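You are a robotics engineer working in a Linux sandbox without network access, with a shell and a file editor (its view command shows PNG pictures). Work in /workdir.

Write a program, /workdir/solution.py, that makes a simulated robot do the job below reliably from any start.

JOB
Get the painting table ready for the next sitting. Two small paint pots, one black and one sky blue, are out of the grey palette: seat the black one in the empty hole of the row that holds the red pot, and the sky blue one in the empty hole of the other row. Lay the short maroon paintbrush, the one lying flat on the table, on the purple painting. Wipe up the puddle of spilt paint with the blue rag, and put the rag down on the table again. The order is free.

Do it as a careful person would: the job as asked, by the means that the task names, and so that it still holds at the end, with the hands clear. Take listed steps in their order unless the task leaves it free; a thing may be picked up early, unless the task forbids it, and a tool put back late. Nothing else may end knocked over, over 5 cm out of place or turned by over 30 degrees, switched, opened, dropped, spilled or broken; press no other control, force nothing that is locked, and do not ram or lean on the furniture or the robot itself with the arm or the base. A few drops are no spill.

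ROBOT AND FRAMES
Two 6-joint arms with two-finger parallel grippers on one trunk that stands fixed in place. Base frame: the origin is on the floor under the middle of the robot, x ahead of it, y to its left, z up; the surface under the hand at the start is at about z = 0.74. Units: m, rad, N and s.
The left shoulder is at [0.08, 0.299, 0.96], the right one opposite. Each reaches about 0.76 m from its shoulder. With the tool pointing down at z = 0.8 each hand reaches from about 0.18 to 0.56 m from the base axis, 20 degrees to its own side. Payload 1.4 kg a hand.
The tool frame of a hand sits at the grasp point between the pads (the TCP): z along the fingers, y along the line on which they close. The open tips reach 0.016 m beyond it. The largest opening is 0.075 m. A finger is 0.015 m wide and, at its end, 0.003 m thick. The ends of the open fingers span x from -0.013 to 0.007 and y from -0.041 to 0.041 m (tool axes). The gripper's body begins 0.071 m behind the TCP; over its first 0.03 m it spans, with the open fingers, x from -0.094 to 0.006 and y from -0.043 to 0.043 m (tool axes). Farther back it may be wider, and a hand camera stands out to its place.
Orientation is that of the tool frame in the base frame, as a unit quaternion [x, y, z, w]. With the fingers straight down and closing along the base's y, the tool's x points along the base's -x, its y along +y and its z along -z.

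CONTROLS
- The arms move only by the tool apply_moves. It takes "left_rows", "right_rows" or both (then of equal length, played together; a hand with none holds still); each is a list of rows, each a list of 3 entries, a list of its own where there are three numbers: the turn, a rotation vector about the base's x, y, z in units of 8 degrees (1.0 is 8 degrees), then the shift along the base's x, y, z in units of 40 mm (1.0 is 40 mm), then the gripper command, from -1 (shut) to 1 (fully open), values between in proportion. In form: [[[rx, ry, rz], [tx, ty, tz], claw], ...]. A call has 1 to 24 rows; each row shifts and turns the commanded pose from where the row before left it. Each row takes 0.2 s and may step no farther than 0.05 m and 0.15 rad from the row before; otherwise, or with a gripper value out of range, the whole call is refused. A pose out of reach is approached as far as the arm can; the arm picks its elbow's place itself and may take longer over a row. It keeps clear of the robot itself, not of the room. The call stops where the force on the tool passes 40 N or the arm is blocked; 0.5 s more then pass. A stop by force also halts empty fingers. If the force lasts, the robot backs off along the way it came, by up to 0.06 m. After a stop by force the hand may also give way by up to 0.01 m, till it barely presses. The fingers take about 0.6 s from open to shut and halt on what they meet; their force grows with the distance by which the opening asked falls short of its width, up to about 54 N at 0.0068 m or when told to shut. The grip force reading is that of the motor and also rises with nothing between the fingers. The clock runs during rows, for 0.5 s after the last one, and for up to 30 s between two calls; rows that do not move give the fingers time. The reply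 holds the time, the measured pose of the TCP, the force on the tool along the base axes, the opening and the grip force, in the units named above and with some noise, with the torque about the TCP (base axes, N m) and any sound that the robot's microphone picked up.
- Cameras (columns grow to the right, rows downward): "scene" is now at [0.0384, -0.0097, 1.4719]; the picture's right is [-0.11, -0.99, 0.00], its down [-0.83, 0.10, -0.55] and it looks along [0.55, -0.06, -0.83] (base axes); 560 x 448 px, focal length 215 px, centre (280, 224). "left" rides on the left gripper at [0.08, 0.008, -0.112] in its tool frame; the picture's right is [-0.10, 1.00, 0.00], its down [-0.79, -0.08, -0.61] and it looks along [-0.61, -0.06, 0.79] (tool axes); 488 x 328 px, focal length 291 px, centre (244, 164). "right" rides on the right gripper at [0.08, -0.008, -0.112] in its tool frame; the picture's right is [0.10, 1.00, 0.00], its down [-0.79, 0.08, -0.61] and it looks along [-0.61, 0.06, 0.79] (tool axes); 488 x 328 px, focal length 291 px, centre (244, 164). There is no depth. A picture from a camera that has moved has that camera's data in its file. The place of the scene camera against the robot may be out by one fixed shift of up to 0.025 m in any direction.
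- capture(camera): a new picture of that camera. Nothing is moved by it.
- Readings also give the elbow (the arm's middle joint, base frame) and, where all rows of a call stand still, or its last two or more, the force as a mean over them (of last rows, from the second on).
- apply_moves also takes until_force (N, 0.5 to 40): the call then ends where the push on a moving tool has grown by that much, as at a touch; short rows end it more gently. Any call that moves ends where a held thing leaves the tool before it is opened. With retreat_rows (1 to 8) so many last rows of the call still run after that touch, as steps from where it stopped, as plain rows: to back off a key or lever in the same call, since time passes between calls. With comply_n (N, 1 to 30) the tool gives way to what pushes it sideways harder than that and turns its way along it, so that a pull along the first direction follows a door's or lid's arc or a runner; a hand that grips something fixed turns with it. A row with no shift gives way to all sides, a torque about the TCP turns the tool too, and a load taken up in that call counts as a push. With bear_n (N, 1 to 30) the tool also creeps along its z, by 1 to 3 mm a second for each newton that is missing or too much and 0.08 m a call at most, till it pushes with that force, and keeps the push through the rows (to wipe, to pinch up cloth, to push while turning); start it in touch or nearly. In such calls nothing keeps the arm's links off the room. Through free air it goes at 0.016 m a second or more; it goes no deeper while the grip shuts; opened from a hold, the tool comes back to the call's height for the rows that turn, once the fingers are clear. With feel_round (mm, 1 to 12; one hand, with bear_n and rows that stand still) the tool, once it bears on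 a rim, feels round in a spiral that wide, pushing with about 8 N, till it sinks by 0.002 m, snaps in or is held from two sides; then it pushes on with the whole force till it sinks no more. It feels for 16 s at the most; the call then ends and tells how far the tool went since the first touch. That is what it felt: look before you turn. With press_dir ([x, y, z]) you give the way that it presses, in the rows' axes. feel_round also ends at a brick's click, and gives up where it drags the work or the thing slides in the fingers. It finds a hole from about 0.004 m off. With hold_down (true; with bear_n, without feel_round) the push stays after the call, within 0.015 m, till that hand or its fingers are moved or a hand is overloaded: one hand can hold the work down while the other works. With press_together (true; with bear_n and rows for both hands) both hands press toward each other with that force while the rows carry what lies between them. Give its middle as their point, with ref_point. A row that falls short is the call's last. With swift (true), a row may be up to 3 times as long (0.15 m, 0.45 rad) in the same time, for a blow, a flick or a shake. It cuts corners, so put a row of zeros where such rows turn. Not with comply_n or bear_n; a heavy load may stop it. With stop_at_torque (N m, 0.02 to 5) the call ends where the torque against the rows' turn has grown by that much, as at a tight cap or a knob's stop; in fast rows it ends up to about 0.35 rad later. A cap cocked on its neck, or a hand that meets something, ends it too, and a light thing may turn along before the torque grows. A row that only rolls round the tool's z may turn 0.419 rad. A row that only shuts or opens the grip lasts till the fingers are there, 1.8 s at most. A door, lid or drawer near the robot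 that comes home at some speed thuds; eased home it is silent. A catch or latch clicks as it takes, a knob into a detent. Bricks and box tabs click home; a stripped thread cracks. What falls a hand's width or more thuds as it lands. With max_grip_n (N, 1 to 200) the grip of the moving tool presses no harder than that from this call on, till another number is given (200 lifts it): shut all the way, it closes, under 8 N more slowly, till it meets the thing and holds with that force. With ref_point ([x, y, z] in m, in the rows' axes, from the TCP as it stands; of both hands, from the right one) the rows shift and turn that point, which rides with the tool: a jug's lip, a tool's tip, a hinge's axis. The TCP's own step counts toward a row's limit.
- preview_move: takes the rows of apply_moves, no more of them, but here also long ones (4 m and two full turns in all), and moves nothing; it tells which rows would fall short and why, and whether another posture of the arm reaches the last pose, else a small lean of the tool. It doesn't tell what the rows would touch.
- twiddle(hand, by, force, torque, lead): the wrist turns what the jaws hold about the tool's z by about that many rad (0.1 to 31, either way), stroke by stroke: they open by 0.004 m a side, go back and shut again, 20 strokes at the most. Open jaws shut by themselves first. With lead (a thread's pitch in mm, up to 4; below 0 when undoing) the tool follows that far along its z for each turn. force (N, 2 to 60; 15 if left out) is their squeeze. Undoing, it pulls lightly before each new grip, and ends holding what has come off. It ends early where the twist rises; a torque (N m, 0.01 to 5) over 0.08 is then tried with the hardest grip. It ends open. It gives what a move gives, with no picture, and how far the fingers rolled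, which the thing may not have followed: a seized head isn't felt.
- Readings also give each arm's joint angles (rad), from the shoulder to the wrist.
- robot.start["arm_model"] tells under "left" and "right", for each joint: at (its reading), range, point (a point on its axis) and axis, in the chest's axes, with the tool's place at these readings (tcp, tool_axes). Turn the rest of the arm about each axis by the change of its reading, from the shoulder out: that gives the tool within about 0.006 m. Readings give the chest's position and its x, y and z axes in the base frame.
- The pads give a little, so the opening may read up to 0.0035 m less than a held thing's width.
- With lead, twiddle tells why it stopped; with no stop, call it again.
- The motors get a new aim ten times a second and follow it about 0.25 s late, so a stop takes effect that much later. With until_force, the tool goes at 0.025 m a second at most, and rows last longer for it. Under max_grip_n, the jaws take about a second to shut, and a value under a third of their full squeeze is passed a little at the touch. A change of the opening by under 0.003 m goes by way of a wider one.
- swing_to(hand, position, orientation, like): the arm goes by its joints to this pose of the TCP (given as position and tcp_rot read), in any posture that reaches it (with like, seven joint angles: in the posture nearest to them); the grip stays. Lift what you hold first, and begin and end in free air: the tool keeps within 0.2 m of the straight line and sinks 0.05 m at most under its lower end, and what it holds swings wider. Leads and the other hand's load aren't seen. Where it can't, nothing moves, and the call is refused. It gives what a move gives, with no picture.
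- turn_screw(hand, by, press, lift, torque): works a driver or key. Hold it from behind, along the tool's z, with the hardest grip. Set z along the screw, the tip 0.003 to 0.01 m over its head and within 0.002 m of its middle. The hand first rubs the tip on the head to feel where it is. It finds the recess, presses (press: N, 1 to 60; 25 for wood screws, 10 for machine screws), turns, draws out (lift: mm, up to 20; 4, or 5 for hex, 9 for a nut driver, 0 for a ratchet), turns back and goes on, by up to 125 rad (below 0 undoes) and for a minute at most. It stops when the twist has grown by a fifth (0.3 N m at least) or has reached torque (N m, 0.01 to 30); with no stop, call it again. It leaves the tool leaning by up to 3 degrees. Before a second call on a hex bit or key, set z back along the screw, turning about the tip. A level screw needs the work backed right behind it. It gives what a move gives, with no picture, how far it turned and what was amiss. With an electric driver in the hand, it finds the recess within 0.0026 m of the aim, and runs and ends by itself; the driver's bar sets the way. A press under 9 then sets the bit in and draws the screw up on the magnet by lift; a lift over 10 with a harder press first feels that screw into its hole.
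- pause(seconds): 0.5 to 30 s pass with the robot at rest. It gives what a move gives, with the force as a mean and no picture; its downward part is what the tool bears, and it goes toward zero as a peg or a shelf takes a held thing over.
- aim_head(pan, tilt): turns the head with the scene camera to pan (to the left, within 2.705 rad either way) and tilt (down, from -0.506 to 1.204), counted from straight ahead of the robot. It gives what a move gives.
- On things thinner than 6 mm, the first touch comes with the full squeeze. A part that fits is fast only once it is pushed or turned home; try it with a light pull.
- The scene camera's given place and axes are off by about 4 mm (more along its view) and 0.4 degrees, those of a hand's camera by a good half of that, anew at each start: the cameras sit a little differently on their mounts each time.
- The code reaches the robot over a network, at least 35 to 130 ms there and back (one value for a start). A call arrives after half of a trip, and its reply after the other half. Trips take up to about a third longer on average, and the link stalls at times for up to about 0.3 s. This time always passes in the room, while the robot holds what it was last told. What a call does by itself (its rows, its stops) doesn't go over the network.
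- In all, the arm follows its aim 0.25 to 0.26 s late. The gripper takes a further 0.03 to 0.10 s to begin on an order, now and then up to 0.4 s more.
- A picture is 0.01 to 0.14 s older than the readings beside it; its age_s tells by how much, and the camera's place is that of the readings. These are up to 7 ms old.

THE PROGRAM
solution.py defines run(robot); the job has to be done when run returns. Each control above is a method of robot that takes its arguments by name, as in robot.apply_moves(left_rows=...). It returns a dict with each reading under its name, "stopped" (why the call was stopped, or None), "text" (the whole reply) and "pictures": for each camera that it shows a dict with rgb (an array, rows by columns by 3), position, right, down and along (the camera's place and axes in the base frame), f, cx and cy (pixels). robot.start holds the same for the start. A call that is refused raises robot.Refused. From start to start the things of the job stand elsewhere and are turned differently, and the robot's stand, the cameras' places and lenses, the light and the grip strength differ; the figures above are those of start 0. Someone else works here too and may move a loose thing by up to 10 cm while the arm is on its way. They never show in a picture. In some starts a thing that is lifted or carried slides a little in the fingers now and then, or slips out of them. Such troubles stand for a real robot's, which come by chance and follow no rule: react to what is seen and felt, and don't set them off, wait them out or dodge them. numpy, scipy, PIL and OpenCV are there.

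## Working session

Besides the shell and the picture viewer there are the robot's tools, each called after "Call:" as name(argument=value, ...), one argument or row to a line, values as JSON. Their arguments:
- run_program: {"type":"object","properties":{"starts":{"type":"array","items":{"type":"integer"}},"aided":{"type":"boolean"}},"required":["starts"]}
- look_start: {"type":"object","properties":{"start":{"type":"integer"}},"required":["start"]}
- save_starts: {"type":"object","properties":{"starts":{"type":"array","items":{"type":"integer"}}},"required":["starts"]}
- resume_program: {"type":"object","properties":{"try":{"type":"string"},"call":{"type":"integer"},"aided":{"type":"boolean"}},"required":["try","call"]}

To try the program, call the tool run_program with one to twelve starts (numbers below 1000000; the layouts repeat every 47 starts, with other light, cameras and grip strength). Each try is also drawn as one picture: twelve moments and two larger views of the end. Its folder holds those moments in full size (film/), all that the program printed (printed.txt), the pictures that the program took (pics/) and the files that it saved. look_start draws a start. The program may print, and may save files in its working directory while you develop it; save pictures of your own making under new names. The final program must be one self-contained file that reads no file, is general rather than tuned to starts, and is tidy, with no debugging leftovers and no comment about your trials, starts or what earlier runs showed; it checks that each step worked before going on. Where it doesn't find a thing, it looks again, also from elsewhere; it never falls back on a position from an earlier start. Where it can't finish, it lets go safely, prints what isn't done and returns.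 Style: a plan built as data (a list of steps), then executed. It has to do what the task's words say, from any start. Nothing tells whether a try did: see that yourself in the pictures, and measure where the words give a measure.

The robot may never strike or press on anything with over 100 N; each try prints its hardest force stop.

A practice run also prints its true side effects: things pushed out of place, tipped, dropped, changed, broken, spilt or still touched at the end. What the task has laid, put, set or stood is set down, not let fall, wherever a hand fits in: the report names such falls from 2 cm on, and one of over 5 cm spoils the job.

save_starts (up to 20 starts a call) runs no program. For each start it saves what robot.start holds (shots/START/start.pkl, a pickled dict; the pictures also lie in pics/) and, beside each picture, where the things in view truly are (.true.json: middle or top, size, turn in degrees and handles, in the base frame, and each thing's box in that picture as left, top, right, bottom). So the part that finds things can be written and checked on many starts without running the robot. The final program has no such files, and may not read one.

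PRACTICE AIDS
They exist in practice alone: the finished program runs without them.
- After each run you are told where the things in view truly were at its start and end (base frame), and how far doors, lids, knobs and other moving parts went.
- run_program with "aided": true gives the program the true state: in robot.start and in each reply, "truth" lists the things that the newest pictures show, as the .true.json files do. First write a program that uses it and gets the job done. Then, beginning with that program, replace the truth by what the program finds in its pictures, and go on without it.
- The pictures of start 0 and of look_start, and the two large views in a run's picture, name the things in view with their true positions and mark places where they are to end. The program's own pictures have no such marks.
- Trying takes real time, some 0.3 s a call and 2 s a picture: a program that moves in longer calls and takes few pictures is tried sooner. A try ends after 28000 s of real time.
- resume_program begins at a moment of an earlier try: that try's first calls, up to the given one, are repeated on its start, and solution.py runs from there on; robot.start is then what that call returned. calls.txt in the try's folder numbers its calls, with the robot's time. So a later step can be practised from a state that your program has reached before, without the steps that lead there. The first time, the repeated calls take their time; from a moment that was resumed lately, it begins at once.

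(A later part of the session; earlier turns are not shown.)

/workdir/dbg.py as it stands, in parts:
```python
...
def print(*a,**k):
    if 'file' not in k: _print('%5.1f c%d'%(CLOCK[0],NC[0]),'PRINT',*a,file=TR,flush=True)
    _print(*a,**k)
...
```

Call:
run_program(
  starts=[183,150,182,184,178,115,125,99,132,110,121,127],
)

```text
start 183: the program ran to its end; ended at 305 s after 171 calls; force stops 0; side effects: none; picture: runs/020_start183/film.png
truly, at the start (base frame, m): black paint pot middle [0.492, -0.082, 0.748], turned 164.0 degrees; near right palette socket top [0.638, -0.056, 0.743], turned 135.0 degrees; sky blue paint pot middle [0.382, 0.014, 0.748], turned 156.0 degrees; far right palette socket top [0.608, -0.085, 0.743], turned 135.0 degrees; short maroon paintbrush middle [0.196, -0.119, 0.744], turned 160.0 degrees; painted canvas panel middle [0.515, -0.472, 0.742], turned -21.0 degrees; paint rag middle [0.74, 0.08, 0.749]; painting table top [0.625, -0.109, 0.74], turned 135.0 degrees; mauve paint pot middle [0.637, -0.116, 0.751], turned -40.0 degrees; pink paint pot middle [0.666, -0.146, 0.751], turned -77.0 degrees; grey paint pot middle [0.667, -0.087, 0.751], turned -77.0 degrees; ice blue paint pot middle [0.695, -0.176, 0.751], turned 71.0 degrees; paint palette middle [0.695, -0.147, 0.748], turned 134.0 degrees; red paint pot middle [0.696, -0.117, 0.751], turned -114.0 degrees; violet paint pot middle [0.724, -0.207, 0.751], turned -3.0 degrees; coral paint pot middle [0.725, -0.147, 0.751], turned -40.0 degrees
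truly, at the end (base frame, m): black paint pot middle [0.638, -0.056, 0.751], turned 133.0 degrees; near right palette socket top [0.638, -0.056, 0.743], turned 135.0 degrees; sky blue paint pot middle [0.608, -0.085, 0.751], turned 111.0 degrees; far right palette socket top [0.608, -0.085, 0.743], turned 135.0 degrees; short maroon paintbrush middle [0.502, -0.465, 0.748], turned -115.0 degrees; painted canvas panel middle [0.514, -0.472, 0.742], turned -21.0 degrees; paint rag middle [0.752, 0.081, 0.749]; painting table top [0.625, -0.109, 0.74], turned 135.0 degrees; tablet middle [0.571, 0.541, 1.034], turned 136.0 degrees
The painting table is ready.

start 150: the program ran to its end; ended at 307 s after 175 calls; force stops 0; side effects: none; picture: runs/020_start150/film.png
truly, at the start (base frame, m): black paint pot middle [0.39, 0.098, 0.748], turned -65.0 degrees; near right palette socket top [0.638, -0.056, 0.743], turned 135.0 degrees; sky blue paint pot middle [0.574, -0.003, 0.748], turned 168.0 degrees; far right palette socket top [0.608, -0.085, 0.743], turned 135.0 degrees; short maroon paintbrush middle [0.263, -0.318, 0.744], turned -156.0 degrees; painted canvas panel middle [0.544, -0.438, 0.742], turned 67.0 degrees; paint rag middle [0.74, 0.08, 0.749]; painting table top [0.625, -0.109, 0.74], turned 135.0 degrees; mauve paint pot middle [0.637, -0.116, 0.751], turned -40.0 degrees; pink paint pot middle [0.666, -0.146, 0.751], turned -77.0 degrees; grey paint pot middle [0.667, -0.087, 0.751], turned -77.0 degrees; ice blue paint pot middle [0.695, -0.176, 0.751], turned 71.0 degrees; paint palette middle [0.695, -0.147, 0.748], turned 134.0 degrees; red paint pot middle [0.696, -0.117, 0.751], turned -114.0 degrees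; violet paint pot middle [0.724, -0.207, 0.751], turned -3.0 degrees; coral paint pot middle [0.725, -0.147, 0.751], turned -40.0 degrees
truly, at the end (base frame, m): black paint pot middle [0.638, -0.057, 0.751], turned -119.0 degrees; near right palette socket top [0.638, -0.056, 0.743], turned 135.0 degrees; sky blue paint pot middle [0.608, -0.086, 0.751], turned 142.0 degrees; far right palette socket top [0.608, -0.085, 0.743], turned 135.0 degrees; short maroon paintbrush middle [0.537, -0.434, 0.748], turned -87.0 degrees; painted canvas panel middle [0.544, -0.438, 0.742], turned 67.0 degrees; paint rag middle [0.747, 0.087, 0.749]; painting table top [0.625, -0.109, 0.74], turned 135.0 degrees; tablet middle [0.571, 0.541, 1.034], turned 136.0 degrees
The painting table is ready.

start 182: the program ran to its end; ended at 480 s after 247 calls; force stops 3, the hardest at 40 N; side effects: none; picture: runs/020_start182/film.png
truly, at the start (base frame, m): black paint pot middle [0.498, 0.068, 0.748], turned 37.0 degrees; near right palette socket top [0.638, -0.056, 0.743], turned 135.0 degrees; sky blue paint pot middle [0.517, -0.101, 0.748], turned -172.0 degrees; far right palette socket top [0.608, -0.085, 0.743], turned 135.0 degrees; short maroon paintbrush middle [0.236, -0.308, 0.744], turned -150.0 degrees; painted canvas panel middle [0.501, -0.416, 0.742], turned -154.0 degrees; paint rag middle [0.74, 0.08, 0.749]; painting table top [0.625, -0.109, 0.74], turned 135.0 degrees; mauve paint pot middle [0.637, -0.116, 0.751], turned -40.0 degrees; pink paint pot middle [0.666, -0.146, 0.751], turned -77.0 degrees
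truly, at the end (base frame, m): black paint pot middle [0.638, -0.056, 0.751], turned -9.0 degrees; near right palette socket top [0.638, -0.056, 0.743], turned 135.0 degrees; sky blue paint pot middle [0.608, -0.086, 0.751], turned 155.0 degrees; far right palette socket top [0.608, -0.086, 0.743], turned 135.0 degrees; short maroon paintbrush middle [0.495, -0.417, 0.748], turned -111.0 degrees; painted canvas panel middle [0.5, -0.416, 0.742], turned -154.0 degrees; paint rag middle [0.697, 0.064, 0.749]; painting table top [0.625, -0.109, 0.74], turned 135.0 degrees; tablet middle [0.571, 0.541, 1.034], turned 136.0 degrees
wipe up the puddle and put the rag down: the left arm was stopped: it fell short
letting go: the left arm was stopped: stopped in row 2 (left hand): the force on the tool passed its limit at 40 N (the readings are from after the stop); the commanded pose is now the measured one
wipe up the puddle and put the rag down: the left arm was stopped: it fell short
letting go: the left arm was stopped: it fell short
letting go: the left arm was stopped: stopped in row 2 (left hand): the force on the tool passed its limit at 40 N (the readings are from after the stop); the commanded pose is now the measured one
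letting go: the left arm was stopped: stopped in row 1 (left hand): the force on the tool passed its limit at 40 N (the readings are from after the stop); the commanded pose is now the measured one
The painting table is ready.

start 184: the program ran to its end; ended at 308 s after 170 calls; force stops 0; side effects: none; picture: runs/020_start184/film.png
truly, at the start (base frame, m): black paint pot middle [0.35, 0.033, 0.748], turned -78.0 degrees; near right palette socket top [0.603, -0.092, 0.743], turned 135.0 degrees; sky blue paint pot middle [0.284, -0.023, 0.748], turned 93.0 degrees; far right palette socket top [0.572, -0.121, 0.743], turned 135.0 degrees; short maroon paintbrush middle [0.238, -0.335, 0.744], turned -145.0 degrees; painted canvas panel middle [0.439, -0.515, 0.742], turned 102.0 degrees; paint rag middle [0.705, 0.044, 0.749]; painting table top [0.59, -0.144, 0.74], turned 135.0 degrees; mauve paint pot middle [0.601, -0.151, 0.751], turned -40.0 degrees; pink paint pot middle [0.63, -0.181, 0.751], turned -77.0 degrees; grey paint pot middle [0.632, -0.122, 0.751], turned -77.0 degrees; ice blue paint pot middle [0.659, -0.212, 0.751], turned 71.0 degrees; paint palette middle [0.66, -0.182, 0.748], turned 134.0 degrees; red paint pot middle [0.661, -0.152, 0.751], turned -114.0 degrees; violet paint pot middle [0.689, -0.242, 0.751], turned -3.0 degrees; coral paint pot middle [0.69, -0.183, 0.751], turned -40.0 degrees
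truly, at the end (base frame, m): black paint pot middle [0.602, -0.092, 0.751], turned -126.0 degrees; near right palette socket top [0.603, -0.092, 0.743], turned 135.0 degrees; sky blue paint pot middle [0.572, -0.12, 0.751], turned 31.0 degrees; far right palette socket top [0.572, -0.121, 0.743], turned 135.0 degrees; short maroon paintbrush middle [0.435, -0.5, 0.748], turned -150.0 degrees; painted canvas panel middle [0.438, -0.513, 0.742], turned 102.0 degrees; paint rag middle [0.707, 0.042, 0.748]; painting table top [0.59, -0.144, 0.74], turned 135.0 degrees; tablet middle [0.535, 0.506, 1.034], turned 137.0 degrees
The painting table is ready.

start 178: the program ran to its end; ended at 303 s after 170 calls; force stops 0; side effects: none; picture: runs/020_start178/film.png
truly, at the start (base frame, m): black paint pot middle [0.261, 0.245, 0.748], turned 118.0 degrees; near right palette socket top [0.491, 0.311, 0.743], turned -180.0 degrees; sky blue paint pot middle [0.396, 0.066, 0.748], turned 155.0 degrees; far right palette socket top [0.49, 0.269, 0.743], turned -180.0 degrees; short maroon paintbrush middle [0.228, -0.037, 0.744], turned 174.0 degrees; painted canvas panel middle [0.677, -0.039, 0.742], turned 173.0 degrees; paint rag middle [0.467, 0.48, 0.749]; painting table top [0.519, 0.265, 0.74], turned -180.0 degrees; grey paint pot middle [0.533, 0.31, 0.751], turned -32.0 degrees; mauve paint pot middle [0.532, 0.268, 0.751], turned 5.0 degrees; red paint pot middle [0.575, 0.309, 0.751], turned -69.0 degrees; pink paint pot middle [0.574, 0.267, 0.751], turned -32.0 degrees; rinse bowl middle [0.591, 0.413, 0.766], turned -145.0 degrees; paint palette middle [0.596, 0.288, 0.748], turned 179.0 degrees; coral paint pot middle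 [0.617, 0.309, 0.751], turned 5.0 degrees; ice blue paint pot middle [0.616, 0.267, 0.751], turned 116.0 degrees
truly, at the end (base frame, m): black paint pot middle [0.491, 0.311, 0.751], turned -138.0 degrees; near right palette socket top [0.491, 0.311, 0.743], turned -180.0 degrees; sky blue paint pot middle [0.49, 0.269, 0.751], turned 144.0 degrees; far right palette socket top [0.49, 0.269, 0.743], turned -180.0 degrees; short maroon paintbrush middle [0.618, -0.029, 0.748], turned 98.0 degrees; painted canvas panel middle [0.675, -0.039, 0.742], turned 173.0 degrees; paint rag middle [0.471, 0.477, 0.749]; painting table top [0.519, 0.265, 0.74], turned -180.0 degrees
The painting table is ready.

start 115: the program ran to its end; ended at 315 s after 170 calls; force stops 0; side effects: none; picture: runs/020_start115/film.png
truly, at the start (base frame, m): black paint pot middle [0.435, 0.056, 0.748], turned 58.0 degrees; near right palette socket top [0.638, -0.056, 0.743], turned 135.0 degrees; sky blue paint pot middle [0.438, -0.15, 0.748], turned 59.0 degrees; far right palette socket top [0.608, -0.085, 0.743], turned 135.0 degrees; short maroon paintbrush middle [0.214, -0.184, 0.744], turned -128.0 degrees; painted canvas panel middle [0.582, -0.445, 0.742], turned 74.0 degrees; paint rag middle [0.74, 0.08, 0.749]; painting table top [0.625, -0.109, 0.74], turned 135.0 degrees; tablet middle [0.571, 0.541, 1.034], turned 136.0 degrees; mauve paint pot middle [0.637, -0.116, 0.751], turned -40.0 degrees; pink paint pot middle [0.666, -0.146, 0.751], turned -77.0 degrees; grey paint pot middle [0.667, -0.087, 0.751], turned -77.0 degrees
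truly, at the end (base frame, m): black paint pot middle [0.638, -0.056, 0.751], turned 8.0 degrees; near right palette socket top [0.638, -0.057, 0.743], turned 135.0 degrees; sky blue paint pot middle [0.608, -0.086, 0.751], turned 40.0 degrees; far right palette socket top [0.608, -0.086, 0.743], turned 135.0 degrees; short maroon paintbrush middle [0.575, -0.451, 0.748], turned -95.0 degrees; painted canvas panel middle [0.579, -0.445, 0.742], turned 74.0 degrees; paint rag middle [0.744, 0.08, 0.748]; painting table top [0.625, -0.109, 0.74], turned 135.0 degrees; tablet middle [0.571, 0.541, 1.034], turned 136.0 degrees
The painting table is ready.

start 125: the program ran to its end; ended at 308 s after 169 calls; force stops 0; side effects: none; picture: runs/020_start125/film.png
truly, at the start (base frame, m): black paint pot middle [0.41, 0.361, 0.748], turned -151.0 degrees; near right palette socket top [0.541, 0.361, 0.743], turned 180.0 degrees; sky blue paint pot middle [0.412, 0.235, 0.748], turned 173.0 degrees; far right palette socket top [0.54, 0.319, 0.743], turned 180.0 degrees; short maroon paintbrush middle [0.423, 0.016, 0.744], turned 155.0 degrees; painted canvas panel middle [0.754, 0.103, 0.742], turned -86.0 degrees; paint rag middle [0.517, 0.529, 0.749]; painting table top [0.569, 0.315, 0.74], turned 180.0 degrees; mauve paint pot middle [0.582, 0.318, 0.751], turned 5.0 degrees; grey paint pot middle [0.583, 0.36, 0.751], turned -32.0 degrees
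truly, at the end (base frame, m): black paint pot middle [0.541, 0.361, 0.751], turned -116.0 degrees; near right palette socket top [0.541, 0.361, 0.743], turned 180.0 degrees; sky blue paint pot middle [0.54, 0.319, 0.751], turned 141.0 degrees; far right palette socket top [0.54, 0.319, 0.743], turned 180.0 degrees; short maroon paintbrush middle [0.643, 0.138, 0.748], turned 93.0 degrees; painted canvas panel middle [0.753, 0.103, 0.742], turned -86.0 degrees; paint rag middle [0.521, 0.527, 0.748]; painting table top [0.569, 0.315, 0.74], turned 180.0 degrees
The painting table is ready.

start 99: the program ran to its end; ended at 300 s after 173 calls; force stops 0; side effects: none; picture: runs/020_start99/film.png
truly, at the start (base frame, m): black paint pot middle [0.535, -0.053, 0.748], turned 39.0 degrees; near right palette socket top [0.638, -0.056, 0.743], turned 135.0 degrees; sky blue paint pot middle [0.448, -0.125, 0.748], turned 39.0 degrees; far right palette socket top [0.608, -0.085, 0.743], turned 135.0 degrees; short maroon paintbrush middle [0.288, -0.182, 0.744], turned 126.0 degrees; painted canvas panel middle [0.523, -0.414, 0.742], turned 77.0 degrees; paint rag middle [0.74, 0.08, 0.749]; painting table top [0.625, -0.109, 0.74], turned 135.0 degrees; mauve paint pot middle [0.637, -0.116, 0.751], turned -40.0 degrees; grey paint pot middle [0.667, -0.087, 0.751], turned -77.0 degrees
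truly, at the end (base frame, m): near right palette socket top [0.638, -0.056, 0.743], turned 135.0 degrees; sky blue paint pot middle [0.607, -0.086, 0.751], turned 18.0 degrees; far right palette socket top [0.608, -0.086, 0.743], turned 135.0 degrees; short maroon paintbrush middle [0.518, -0.416, 0.748], turned 120.0 degrees; painted canvas panel middle [0.522, -0.415, 0.742], turned 78.0 degrees; paint rag middle [0.745, 0.082, 0.75]; painting table top [0.625, -0.109, 0.74], turned 135.0 degrees; tablet middle [0.571, 0.541, 1.034], turned 136.0 degrees
The painting table is ready.

start 132: the program ran to its end; ended at 317 s after 172 calls; force stops 0; side effects: none; picture: runs/020_start132/film.png
truly, at the start (base frame, m): black paint pot middle [0.54, -0.029, 0.748], turned -168.0 degrees; near right palette socket top [0.638, -0.056, 0.743], turned 135.0 degrees; sky blue paint pot middle [0.477, -0.103, 0.748], turned 137.0 degrees; far right palette socket top [0.608, -0.085, 0.743], turned 135.0 degrees; short maroon paintbrush middle [0.272, -0.221, 0.744], turned -106.0 degrees; painted canvas panel middle [0.544, -0.419, 0.742], turned -163.0 degrees; paint rag middle [0.74, 0.08, 0.749]; painting table top [0.625, -0.109, 0.74], turned 135.0 degrees; mauve paint pot middle [0.637, -0.116, 0.751], turned -40.0 degrees; pink paint pot middle [0.666, -0.146, 0.751], turned -77.0 degrees; grey paint pot middle [0.667, -0.087, 0.751], turned -77.0 degrees; ice blue paint pot middle [0.695, -0.176, 0.751], turned 71.0 degrees; paint palette middle [0.695, -0.147, 0.748], turned 134.0 degrees; red paint pot middle [0.696, -0.117, 0.751], turned -114.0 degrees
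truly, at the end (base frame, m): black paint pot middle [0.638, -0.056, 0.751], turned 148.0 degrees; near right palette socket top [0.638, -0.056, 0.743], turned 135.0 degrees; sky blue paint pot middle [0.608, -0.085, 0.751], turned 111.0 degrees; far right palette socket top [0.608, -0.085, 0.743], turned 135.0 degrees; short maroon paintbrush middle [0.541, -0.409, 0.748], turned -104.0 degrees; painted canvas panel middle [0.543, -0.419, 0.742], turned -163.0 degrees; paint rag middle [0.749, 0.077, 0.749]; painting table top [0.625, -0.109, 0.74], turned 135.0 degrees; tablet middle [0.571, 0.541, 1.034], turned 137.0 degrees
The painting table is ready.

start 110: the program ran to its end; ended at 395 s after 231 calls; force stops 0; side effects: none; picture: runs/020_start110/film.png
truly, at the start (base frame, m): black paint pot middle [0.523, -0.053, 0.748], turned -66.0 degrees; near right palette socket top [0.603, -0.092, 0.743], turned 135.0 degrees; sky blue paint pot middle [0.405, 0.063, 0.748], turned -60.0 degrees; far right palette socket top [0.572, -0.121, 0.743], turned 135.0 degrees; short maroon paintbrush middle [0.244, -0.313, 0.744], turned 160.0 degrees; painted canvas panel middle [0.48, -0.496, 0.742], turned 136.0 degrees; paint rag middle [0.705, 0.044, 0.749]; painting table top [0.59, -0.144, 0.74], turned 135.0 degrees; mauve paint pot middle [0.601, -0.151, 0.751], turned -40.0 degrees; pink paint pot middle [0.63, -0.181, 0.751], turned -77.0 degrees; grey paint pot middle [0.632, -0.122, 0.751], turned -77.0 degrees; ice blue paint pot middle [0.659, -0.212, 0.751], turned 71.0 degrees; paint palette middle [0.66, -0.182, 0.748], turned 134.0 degrees; red paint pot middle [0.661, -0.152, 0.751], turned -114.0 degrees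; violet paint pot middle [0.689, -0.242, 0.751], turned -3.0 degrees; coral paint pot middle [0.69, -0.183, 0.751], turned -40.0 degrees
truly, at the end (base frame, m): black paint pot middle [0.602, -0.09, 0.751], turned -101.0 degrees; near right palette socket top [0.602, -0.09, 0.743], turned 134.0 degrees; sky blue paint pot middle [0.571, -0.119, 0.751], turned -97.0 degrees; far right palette socket top [0.571, -0.119, 0.743], turned 134.0 degrees; short maroon paintbrush middle [0.479, -0.494, 0.748], turned -133.0 degrees; painted canvas panel middle [0.48, -0.496, 0.742], turned 136.0 degrees; paint rag middle [0.648, 0.018, 0.754]; painting table top [0.59, -0.144, 0.74], turned 135.0 degrees; tablet middle [0.535, 0.506, 1.034], turned 137.0 degrees
The painting table is ready.

start 121: the program ran to its end; ended at 314 s after 176 calls; force stops 0; side effects: none; picture: runs/020_start121/film.png
truly, at the start (base frame, m): black paint pot middle [0.427, -0.132, 0.748], turned 130.0 degrees; near right palette socket top [0.567, -0.127, 0.743], turned 135.0 degrees; sky blue paint pot middle [0.299, -0.002, 0.748], turned -100.0 degrees; far right palette socket top [0.537, -0.156, 0.743], turned 135.0 degrees; short maroon paintbrush middle [0.296, -0.25, 0.744], turned 71.0 degrees; painted canvas panel middle [0.492, -0.519, 0.742], turned 20.0 degrees; paint rag middle [0.669, 0.009, 0.749]; painting table top [0.554, -0.18, 0.74], turned 135.0 degrees; mauve paint pot middle [0.566, -0.187, 0.751], turned -40.0 degrees; pink paint pot middle [0.595, -0.217, 0.751], turned -77.0 degrees; grey paint pot middle [0.596, -0.157, 0.751], turned -77.0 degrees; ice blue paint pot middle [0.624, -0.247, 0.751], turned 71.0 degrees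; paint palette middle [0.625, -0.217, 0.748], turned 134.0 degrees; red paint pot middle [0.625, -0.188, 0.751], turned -114.0 degrees; violet paint pot middle [0.653, -0.277, 0.751], turned -3.0 degrees; coral paint pot middle [0.654, -0.218, 0.751], turned -40.0 degrees
truly, at the end (base frame, m): black paint pot middle [0.567, -0.128, 0.751], turned 102.0 degrees; near right palette socket top [0.567, -0.128, 0.743], turned 135.0 degrees; sky blue paint pot middle [0.536, -0.157, 0.751], turned -159.0 degrees; far right palette socket top [0.536, -0.157, 0.743], turned 135.0 degrees; short maroon paintbrush middle [0.484, -0.505, 0.748], turned 79.0 degrees; painted canvas panel middle [0.494, -0.519, 0.742], turned 20.0 degrees; paint rag middle [0.677, 0.006, 0.749]; painting table top [0.554, -0.18, 0.74], turned 135.0 degrees; tablet middle [0.5, 0.471, 1.034], turned 136.0 degrees
The painting table is ready.

start 127: the program ran to its end; ended at 314 s after 174 calls; force stops 0; side effects: none; picture: runs/020_start127/film.png
truly, at the start (base frame, m): black paint pot middle [0.412, 0.28, 0.748], turned -73.0 degrees; near right palette socket top [0.491, 0.311, 0.743], turned -180.0 degrees; sky blue paint pot middle [0.392, 0.165, 0.748], turned -161.0 degrees; far right palette socket top [0.49, 0.269, 0.743], turned -180.0 degrees; short maroon paintbrush middle [0.237, -0.074, 0.744], turned -153.0 degrees; painted canvas panel middle [0.643, 0.005, 0.742], turned 130.0 degrees; paint rag middle [0.467, 0.48, 0.749]; painting table top [0.519, 0.265, 0.74], turned -180.0 degrees; grey paint pot middle [0.533, 0.31, 0.751], turned -32.0 degrees; mauve paint pot middle [0.532, 0.268, 0.751], turned 5.0 degrees; rinse bowl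 middle [0.591, 0.413, 0.766], turned -145.0 degrees; red paint pot middle [0.575, 0.309, 0.751], turned -69.0 degrees; pink paint pot middle [0.574, 0.267, 0.751], turned -32.0 degrees; paint palette middle [0.596, 0.288, 0.748], turned 179.0 degrees; coral paint pot middle [0.617, 0.309, 0.751], turned 5.0 degrees; ice blue paint pot middle [0.616, 0.267, 0.751], turned 116.0 degrees
truly, at the end (base frame, m): black paint pot middle [0.491, 0.311, 0.751], turned -28.0 degrees; near right palette socket top [0.491, 0.311, 0.743], turned 180.0 degrees; sky blue paint pot middle [0.49, 0.269, 0.751], turned 178.0 degrees; far right palette socket top [0.49, 0.269, 0.743], turned 180.0 degrees; short maroon paintbrush middle [0.654, 0.011, 0.748], turned -6.0 degrees; painted canvas panel middle [0.644, 0.005, 0.742], turned 130.0 degrees; paint rag middle [0.471, 0.476, 0.749]; painting table top [0.519, 0.265, 0.74], turned -180.0 degrees
The painting table is ready.
```

```bash
cd /workdir && cat endv.py && python endv.py '020*' && python -c "
from PIL import Image; print(Image.open('tmp/a.png').size)"
```

```text
# sheet: first and last scene top views, and the close looks at the wiped place, for the given runs
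from tools import *
import sys
ims=[]
for pat in sys.argv[1:]:
  for run in sorted(glob.glob(f'/workdir/runs/{pat}')):
    P=[x for x in pics(run) if x[1]=='scene']; T=truth(int(run.split('start')[1].split('_')[0])%47)['painting table']; a=np.radians(T['yaw']-180)
    c=np.array(T['top'][:2])+np.array([[np.cos(a),-np.sin(a)],[np.sin(a),np.cos(a)]])@[-.04,-.1]
    for x in (P[0],P[-1]):
        g=(np.arange(520)-260)*.0017; u,v=np.meshgrid(-g,-g[60:-60]); X=np.stack([c[0]+np.cos(a)*v-np.sin(a)*u,c[1]+np.sin(a)*v+np.cos(a)*u,.745+0*u],-1)
        uv=proj(x[2],X).astype(np.float32)-.5; im=np.ascontiguousarray(cv2.remap(x[2]['rgb'],uv[...,0],uv[...,1],cv2.INTER_CUBIC)[...,::-1]); cv2.putText(im,run.split('/')[-1],(4,20),0,.6,(0,255,0),2); ims.append(im)
    f=sorted(glob.glob(run+'/left_*.png')); ims.append(cv2.resize(cv2.imread(f[-1]),(400,400)) if f else ims[-1]*0)
w=[np.concatenate(ims[i:i+3],1)[:,:1440] for i in range(0,len(ims),3)]
cv2.imwrite('tmp/a.png',grid(w,1))
(1440, 4800)
```

```bash
cd /workdir && cat src/g_job.py
```

```text
# ---------------------------------------------------------------- keeping track of the table

class Survey:
    """What one picture shows of the job's things; each is None where it is not found."""

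    def __init__(self, job, view, overview=None):
        self.job, self.view, self.overview = job, view, overview or self
        self.pots = {}

    @cached_property
    def top(self):
        return work_area(self.view, 0.0025, BRUSH_THICKNESS / 2)

    @cached_property
    def palette(self):
        palette, job = find_palette(self.view), self.job
        if palette:
            job.holes = job.holes or {row: hole_in_row(palette, row)[0] for row in (RED_ROW, OTHER_ROW)}
            palette.empty = tuple(cell for row, cell in job.holes.items() if row not in job.seated)
            job.last_palette = palette
        return palette

    @cached_property
    def painting(self):
        return find_painting(work_area(self.view, 0.003, PAINTING_TOP))

    @cached_property
    def rag(self):
        mask = rag_mask(self.top)
        return (self.top, mask) if mask.sum() * self.top.step ** 2 > 0.004 else None

    def open_table(self, top):
        """The table within reach, without the palette and the rag."""
        free = top.table & np.any([top.near(arm.chain.base, 0.74) for arm in self.job.arms], axis=0)
        if palette := self.overview.palette or self.job.last_palette:
            free &= ~palette.covers(top.points, 0.0)
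        return free & ~grown(rag_mask(top), 0.008 / top.step)

    def bare_table(self, top):
        """The open table without the painting."""
        painting = self.overview.painting
        return self.open_table(top) & (painting is None or painting.margin(top.points) < -0.006)

    @cached_property
    def brush(self):
        top = self.top
        part = (find_brush(top, self.open_table(top), 0.31)
                or find_brush(top, self.bare_table(top) & ~broad_things(top, 0.005), 0.17))
        return part and whole_brush(top, part)

    @cached_property
    def puddle(self):
        return find_puddle(self.top, self.bare_table(self.top))

    def pot(self, paint):
        """The middle of the rim of a pot that is not yet seated: on the table, or else by the empty holes."""
        if paint not in self.pots:
            top, palette = work_area(self.view, 0.002, POT_HEIGHT), self.overview.palette
            score, rim = find_pot(top, paint, self.bare_table(top) & ~broad_things(top, 0.012))
            if score < paint.sure and palette:
                top = TopView(self.view, palette.middle, 0.2, 0.002, SEATED_RIM + 0.005)
                by_holes = np.any([top.near(palette.cell(cell), 0.045) for cell in self.job.holes.values()], axis=0)
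                taken = np.any([top.near(palette.cell(i), 0.015) for i in range(len(CELLS)) if i not in palette.empty], axis=0)
                score, rim = max((score, rim), find_pot(top, paint, by_holes & ~taken), key=lambda found: found[0])
            self.pots[paint] = rim if score > 0.82 * paint.sure else None
        return self.pots[paint]

    def obstacles(self, but):
        """Points on the outlines of what stands on the table, but for one thing."""
        paints = [paint for paint, row in ((BLACK, RED_ROW), (SKY_BLUE, OTHER_ROW)) if row not in self.job.seated]
        parts = [rim + POT_RIM * circle(24) for rim in map(self.pot, set(paints) - {but}) if rim is not None]
        if self.palette:
            parts.append(self.top.points[self.palette.covers(self.top.points, 0.003)][::3])
        if self.brush and but != "brush":
            parts.append(np.linspace(*self.brush.ends(), 40))
        if self.rag:
            parts.append(self.top.points[self.rag[1]][::5])
        return np.concatenate(parts + [np.zeros((0, 3))])


class Job:
    """The robot, and what it has learnt about the table so far."""

    def __init__(self, robot):
        self.robot, self.readings = robot, dict(robot.start)
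        self.arms = [Arm(robot, side, self.readings) for side in ("left", "right")]
        self.camera_shift, self.cameras_matched = np.zeros(3), False
        self.last_palette, self.holes, self.seated = None, {}, set()
        self.puddle, self.spill, self.wipes = None, None, 0
        self.latest = None

    def look_round(self, pan, tilt):
        for arm in self.arms:
            arm.park()
        self.readings.update(self.robot.aim_head(pan=pan, tilt=tilt))
        return scene_view(self.robot.capture(camera="scene")["pictures"]["scene"], self.camera_shift, self.arms)

    @property
    def survey(self):
        """The scene camera's view of the table since the arms last worked on it."""
        if self.latest is None:
            self.latest = Survey(self, self.look_round(0.0, 1.0))
        return self.latest

    def surveys(self):
        """The overview, and then views from elsewhere: with the head turned, and from the hands."""
        yield self.survey
        for pan, tilt in ((0.5, 1.15), (-0.5, 1.15)):
            yield Survey(self, self.look_round(pan, tilt), self.survey)
        top = self.survey.top
        for arm, (x, inward, tilt) in itertools.product(self.arms, ((0.4, 0.5, 0.1), (0.24, 0.7, -0.3), (0.24, 0.0, -0.3))):
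            position = at_height((x, arm.chain.base[1] * (1 - inward)), 0.2)
            if (top.table & top.near(position, 0.03)).any():
                arm.set_fingers(MAX_OPENING)
                arm.leave_park(position, tool_axes(0.0, tilt))
                view = arm.look()
                arm.park()
                yield Survey(self, view, self.survey)

    def find(self, name, seek):
        for survey in self.surveys():
            if seek(survey) is not None:
                return seek(survey)
        raise Trouble(f"{name} is not to be seen")

    def nearest_arm(self, point):
        return min(self.arms, key=lambda arm: length(flat(point - arm.chain.base)))


def match_cameras(job):
    """Sees the palette with a hand's camera too, and so learns how far the scene camera's place is out."""
    palette, scene = job.find("the palette", lambda survey: survey.palette), job.survey.view
    holes = np.mean([palette.cell(cell) for cell in job.holes.values()], axis=0)
    arm = job.nearest_arm(holes)
    out = flat(holes - arm.chain.base)
    arm.set_fingers(MAX_OPENING)
    arm.leave_park(at_height(holes - unit(out) * max(length(out) - 0.52, 0.03), 0.11), tool_axes(heading_of(out), 0.4))
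    values = locate_palette(arm.look(), palette, arm.position, np.zeros(6), 0.06)
    if values is None:
        raise Trouble("the hand's camera does not show the palette where the scene camera did")
    arm.misread = values[:3]
    start = np.r_[0, 0, 0, -flat(values[3:])]
    palette.middle = palette.middle + start[3:]
    values, _, _ = fit_edges(edge_image(scene), lambda v: palette_outline(scene.corrected(v, palette.middle), palette),
                             start, np.array([0.002, 0.002, 0.03, 0.015, 0.015, 0.015]), (2, 2, 1.5, 1.5))
    job.camera_shift, job.cameras_matched = job.camera_shift + values[3:], True


# ---------------------------------------------------------------- the pots

@dataclass
class HeldPot:
    """A pot in a hand: the middle of its rim and its axes in the tool frame."""
    arm: Arm
    rim: np.ndarray
    axes: np.ndarray

    def see(self, view):
        """Measures the pot anew, since it may have slid or swung between the fingers, and hides it in the view."""
        position, hand = self.arm.pose

        def moved(values):
            return self.rim + [values[0], 0, values[1]], about("y", values[2]) @ self.axes

        def outline(values):
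            rim, axes = moved(values)
            return pot_outline(view, position + hand @ rim, hand @ axes)

        image, spread = edge_image(view), np.array([0.0008, 0.0008, 0.04])
        values, in_sight, on_edge = best_fit(
            fit_edges(image, outline, np.zeros(3), spread, (8, 6, 4, 3, 2, 2), np.array([0.003, 0.002, 0]) * slid)
            for slid in (0, -1, 1, -2, 2))
        view.info = (in_sight.sum(), on_edge.sum())  # dbg
        if on_edge.sum() > 0.6 * in_sight.sum():
            self.rim, self.axes = moved(values)
        body = [self.rim + (radius * circle(12) - depth * UP) @ self.axes.T
                for radius, depth in ((POT_RIM, 0), (POT_FOOT, POT_HEIGHT))]
        view.hide_hull(position + np.concatenate(body) @ hand.T, 3)

    @property
    def foot(self):
        return self.rim - POT_HEIGHT * self.axes[:, 2]


def grip_pot(arm, paint, rim, reach, floor=-math.inf):
    """Closes in on a pot by the hand's camera, grips it across its rim and lifts it."""
    axes = arm.aim[1]
    back = unit(UP - axes[:, 2])
    for gap in (0.018, 0.0, 0.0, 0.0, 0.0, None):
        fit, reach = locate_pot(arm.look(), paint, rim, reach, floor), 0.012
        if fit is None:
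            raise Trouble("the pot is no longer where it was seen")
        (rim, pot_axes), (position, hand) = fit, arm.pose
        target = rim - hand @ RIM_IN_HAND
        miss = (target - position) @ hand
        if (abs(miss) < [0.0032, 0.004, 0.0027]).all() and target[2] - position[2] < 0.0018:
            break
        if gap is None and length(miss) > 0.005 or not arm.chain.reaches(target, axes):
            raise Trouble("the fingers do not get round the pot")
        if gap:
            arm.glide(arm.aim[0] + flat(target + 0.05 * back - position))
        if gap is not None:
            arm.settle(target + gap * back, 0.0018, 2)
    arm.close_on("the pot", 0.03, 0.042, 20)
    held = HeldPot(arm, (rim - position) @ hand * [1, 0, 1], hand.T @ pot_axes)
    arm.rise(LIFT)
    held.see(arm.look())
    return held


def pick_pot(arm, paint, rim, axes):
    arm.set_fingers(POT_OPENING)
    arm.leave_park(rim - axes @ RIM_IN_HAND + 0.06 * unit(UP - axes[:, 2]), axes)
    return grip_pot(arm, paint, rim, 0.05)


def lower_into_hole(held, palette, cell, values):
    """Steers the pot's foot into a hole by the hand's camera, whose correction it keeps up to date in values."""
    arm, axes = held.arm, held.arm.aim[1]

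    def mouth(reach):
        """Where the TCP would read with the foot in the middle of the hole's mouth."""
        for again in (False, True):
            if again:
                arm.rise(0.012)
            if arm.opening < 0.03:
                raise Trouble("the pot has slipped out of the fingers")
            view = arm.look()
            held.see(view)
            found = locate_palette(view, palette, arm.position, values, max(reach, 0.024 * again))
            if found is not None:
                break
        else:
            raise Trouble("the palette is not where it was seen")
        values[:], arm.misread = found, found[:3]
        position = palette.cell(cell) - values[3:] - turn(values[:3]) @ arm.pose[1] @ held.foot
        if not arm.chain.reaches(position, axes):
            raise Trouble("the hole is out of this grasp's reach")
        return position

    target = mouth(0.12)
    if length(flat(target - arm.position)) > 0.012:
        arm.settle(target + 0.02 * UP, 0.004, 1)
        target = mouth(0.024)
    for _ in range(3):
        for height in (0.009, 0.005, 0.005, 0.005):
            arm.settle(target + height * UP, 0.0013, 2)
            target = mouth(0.008)
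            if length(flat(target - arm.position)) < 0.002 and arm.position[2] < target[2] + 0.008:
                break
        arm.touch_down(target + 0.0003 * UP, past=0)
        target = mouth(0.008)
        if length(flat(target - arm.position)) < 0.003 and arm.position[2] < target[2] + 0.0025:
            return
        arm.rise(0.014 + arm.slack / 2)
    raise Trouble("the pot does not go into its hole")


def press_rim(arm, rim, axes, values):
    """Presses on the high side of a pot's rim with the shut fingers."""
    high = rim + 0.9 * POT_RIM * unit(UP - axes[2, 2] * axes[:, 2])
    target = high - values[3:] - turn(values[:3]) @ arm.pose[1] @ [0.001, 0, 0.0145]
    arm.grip(0, 5)
    arm.settle(target + 0.008 * UP, 0.0015, 3)
    arm.touch_down(target)
    arm.rise(0.02)


def see_pot_home(arm, paint, palette, cell, held, sag):
    """Puts a held pot in its hole; then looks at it, and takes it up again or presses on it till it is seated."""
    seat, axes, values = palette.cell(cell, SEATED_RIM), arm.aim[1], np.r_[arm.misread, -sag * UP]
    filled = replace(palette, empty=tuple(other for other in palette.empty if other != cell))
    for _ in range(4):
        if held:
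            lower_into_hole(held, palette, cell, values)
            arm.release(2 * POT_RIM + 0.007)
        arm.set_fingers(POT_OPENING)
        arm.glide(seat + 0.042 * UP + 0.015 * unit(flat(axes[:, 0])) - values[3:], GENTLE)
        view, held = arm.look(), None
        values = locate_palette(view, filled, arm.position, values, 0.024)
        fit = values is not None and locate_pot_at_hole(view.corrected(values, arm.position), paint, seat)
        if not fit:
            raise Trouble("the pot is not in its hole")
        rim, pot_axes = fit
        if length(rim - seat) < 0.0035 and pot_axes[2, 2] > math.cos(0.14):
            return
        if rim[2] > seat[2] + 0.004:
            arm.set_fingers(2 * POT_RIM + 0.012)
            held = grip_pot(arm, paint, rim - values[3:], 0.01, TABLE_Z + PALETTE_TOP - values[5])
        else:
            press_rim(arm, rim, pot_axes, values)
    raise Trouble("the pot sits askew")


def seat_pot(job, paint, row):
    palette = job.find("the palette", lambda survey: survey.palette)
    rim = job.find("the pot", lambda survey: survey.pot(paint))
    cell = job.holes[row]
    goal = palette.cell(cell, SEATED_RIM + 0.007)
    neighbours = np.concatenate([palette.cell(i) + POT_RIM * circle(24) for i in range(len(CELLS)) if i != cell])
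    on_palette = palette.covers(rim, 0.0)
    plan = plan_pot_move(job.arms, rim, neighbours if on_palette else job.survey.obstacles(paint), goal, neighbours)
    if (plan is None or plan[0] > AWKWARD) and not on_palette and bring_pot_nearer(job, paint, rim, goal):
        return
    if plan is None:
        raise Trouble("the pot or its hole is out of reach")
    _, arm, pick_axes, seat_axes = plan
    if length(flat(rim - goal)) < 0.012:
        held, sag = None, 0.0
        arm.set_fingers(POT_OPENING)
        arm.leave_park(goal + 0.05 * UP, seat_axes)
    else:
        held = pick_pot(arm, paint, rim, pick_axes)
        sag = np.clip((arm.taken_from[0] + pick_axes @ held.rim - rim)[2], -0.008, 0.02)
        arm.carry(palette.cell(cell) - seat_axes @ held.foot + (0.022 + sag + 0.4 * arm.slack) * UP, seat_axes)
    see_pot_home(arm, paint, palette, cell, held, sag)
    job.seated.add(row)


def pot_is_seated(job, paint, row):
    """Whether the hand's camera has seen it seated, and the overview does not show its hole empty again."""
    palette = job.survey.palette
    if row in job.seated and palette and hole_in_row(palette, row)[1] < 0.04 and job.survey.pot(paint) is not None:
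        job.seated.discard(row)
        job.latest = None
    return row in job.seated


def bring_pot_nearer(job, paint, rim, hole):
    """Moves a pot that no good grasp takes straight to its hole to a free place; tells whether there was one."""
    survey, base = job.survey, job.nearest_arm(hole).chain.base
    top, obstacles = survey.top, survey.obstacles(paint)
    free = survey.bare_table(top) & is_table(np.nan_to_num(top.tone)) & (warmth(top) < 0.015)
    free = grown(grown(grown(free, 2), -2), -0.04 / top.step) & top.near(base, 0.45) & (top.points[..., 0] > 0.31)
    spots = top.points[::8, ::8][free[::8, ::8]]
    for spot in sorted(spots, key=lambda spot: length(spot - rim))[:8]:
        plan = length(spot - rim) > 0.03 and plan_pot_move(job.arms, rim, obstacles, at_height(spot, POT_HEIGHT), obstacles)
        if plan:
            _, arm, pick_axes, place_axes = plan
            pick_pot(arm, paint, rim, pick_axes)
            arm.set_down(at_height(spot, arm.taken_from[0][2] - TABLE_Z), place_axes)
            arm.release(POT_OPENING)
            return True
    return False


# ---------------------------------------------------------------- the brush

def pick_brush(grasp, brush):
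    """Lines the fingers up with the brush by the hand's camera and grips it at the table's level."""
    arm = grasp.arm
    position, axes = grasp.pose(brush.middle, grasp.heading, grasp.lean)
    arm.set_fingers(MAX_OPENING)
    arm.leave_park(position + 0.06 * UP, axes)
    for gap in (0.025, 0.009):
        brush = locate_brush(arm.look(), brush, position + axes @ BRUSH_IN_HAND)
        if brush is None:
            raise Trouble("the brush is no longer where it was seen")
        grasp.heading += wrapped(2 * (brush.heading - grasp.heading)) / 2
        position, axes = grasp.pose(brush.middle, grasp.heading, grasp.lean)
        if not arm.chain.reaches(position, axes):
            raise Trouble("the brush is out of this grasp's reach")
        arm.set_fingers(BRUSH_OPENING if gap < 0.02 else POT_OPENING)
        arm.carry(position + gap * UP + arm.aim[0] - arm.position, axes, 2 * GENTLE)
    arm.touch_down(position)
    arm.ease()
    arm.close_on("the brush", 0.002, 0.013, 20)
    arm.rise(LIFT)


def lay_brush(job):
    painting = job.find("the painting", lambda survey: survey.painting)
    brush = job.find("the brush", lambda survey: survey.brush)
    grasp = plan_brush_move(job.arms, brush, job.survey.obstacles("brush"), painting)
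    if grasp is None:
        raise Trouble("no grasp takes the brush to the painting")
    pick_brush(grasp, brush)
    laying = plan_laying(grasp, painting, grasp.arm.aim)
    if laying is None:
        raise Trouble("the painting is out of this grasp's reach")
    grasp.arm.set_down(*laying[1:])
    grasp.arm.release(0.022)


def brush_is_laid(job):
    painting, brush = job.survey.painting, job.survey.brush
    return bool(painting and brush and painting.margin(brush.ends()).min() > -0.005)


# ---------------------------------------------------------------- the puddle

FEW_DROPS = 160  # square millimetres of smear


def mark_puddle(job):
    """Notes the puddle's whole extent, which may be harder to see later."""
    job.puddle = job.spill = job.find("the puddle", lambda survey: survey.puddle)


def pinch_rag(job):
    """Pinches up a fold of the rag with an arm that also reaches the spill; returns the arm."""
    top, rag = job.find("the rag", lambda survey: survey.rag)
    plans = [(*plan_pinch(arm, top, rag), arm) for arm in job.arms]
    cost, position, axes, arm = cheapest((cost + plan_wiping(rest[-1].chain, job.spill)[0], *rest) for cost, *rest in plans)
    if cost == math.inf:
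        raise Trouble("no arm reaches both the rag and the puddle")
    arm.set_fingers(RAG_OPENING)
    arm.leave_park(position + 0.06 * UP, axes)
    arm.settle(position + 0.02 * UP, 0.003, 1)
    arm.touch_down(position)
    arm.close_on("the rag", 0.0015, 0.025, 200)
    return arm


def paint_left(job, arm):
    """The places round where the puddle lay at which the hand's camera still shows paint.

    There is one to a square millimetre of smear, and three to one of a wet drop. The camera looks past the open
    fingers and past the shut ones. Smears that outlast three wipes are taken for dry stains.
    """
    middle, overview = at_height(job.puddle.mean(axis=0), 0), job.survey
    table = grown(overview.bare_table(overview.top) | overview.top.near(middle, 0.07), -0.008 / overview.top.step)
    arm.set_fingers(MAX_OPENING)
    arm.glide(arm.chain.above(arm.aim[0]), FAST * 0.7)
    arm.carry(*plan_look(arm.chain, middle), FAST * 0.7)
    first = TopView(arm.look(), middle, 0.19, 0.001)
    arm.grip(0.004)
    top = TopView(arm.look(), middle, 0.19, 0.001)
    top.tone = np.where(grown(first.seen, -4)[..., None], first.tone, top.tone)
    zone = (sample(table.astype(np.float32), overview.top.pixel(top.points)) > 0.5) & ~grown(hull_of(rag_mask(top)), 5)
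    drops = find_drops(top) & zone & top.near(middle, 0.19)
    smears = find_smears(top) & zone & top.near(middle, 0.16) & (job.wipes < 3)
    arm.info = (top, drops | smears, zone)  # dbg
    return np.r_[np.repeat(top.points[drops], 3, axis=0), top.points[smears]]


def wipe_puddle(job):
    if job.puddle is None:
        mark_puddle(job)
    arm = pinch_rag(job)
    place, (_, axes, path) = arm.taken_from, plan_wiping(arm.chain, job.spill)
    arm.rise(LIFT)
    arm.carry(path[0] + LIFT * UP, axes, GENTLE)
    arm.glide(path[0] + 0.006 * UP, GENTLE)
    arm.touch_down(path[0])
    arm.ease()
    arm.stroke(flat(path) + arm.aim[0][2] * UP)
    job.wipes += 1
    arm.set_down(*place)
    arm.release(RAG_OPENING)
    job.spill = paint_left(job, arm)


def puddle_is_gone(job):
    return job.spill is not None and len(job.spill) < FEW_DROPS
```

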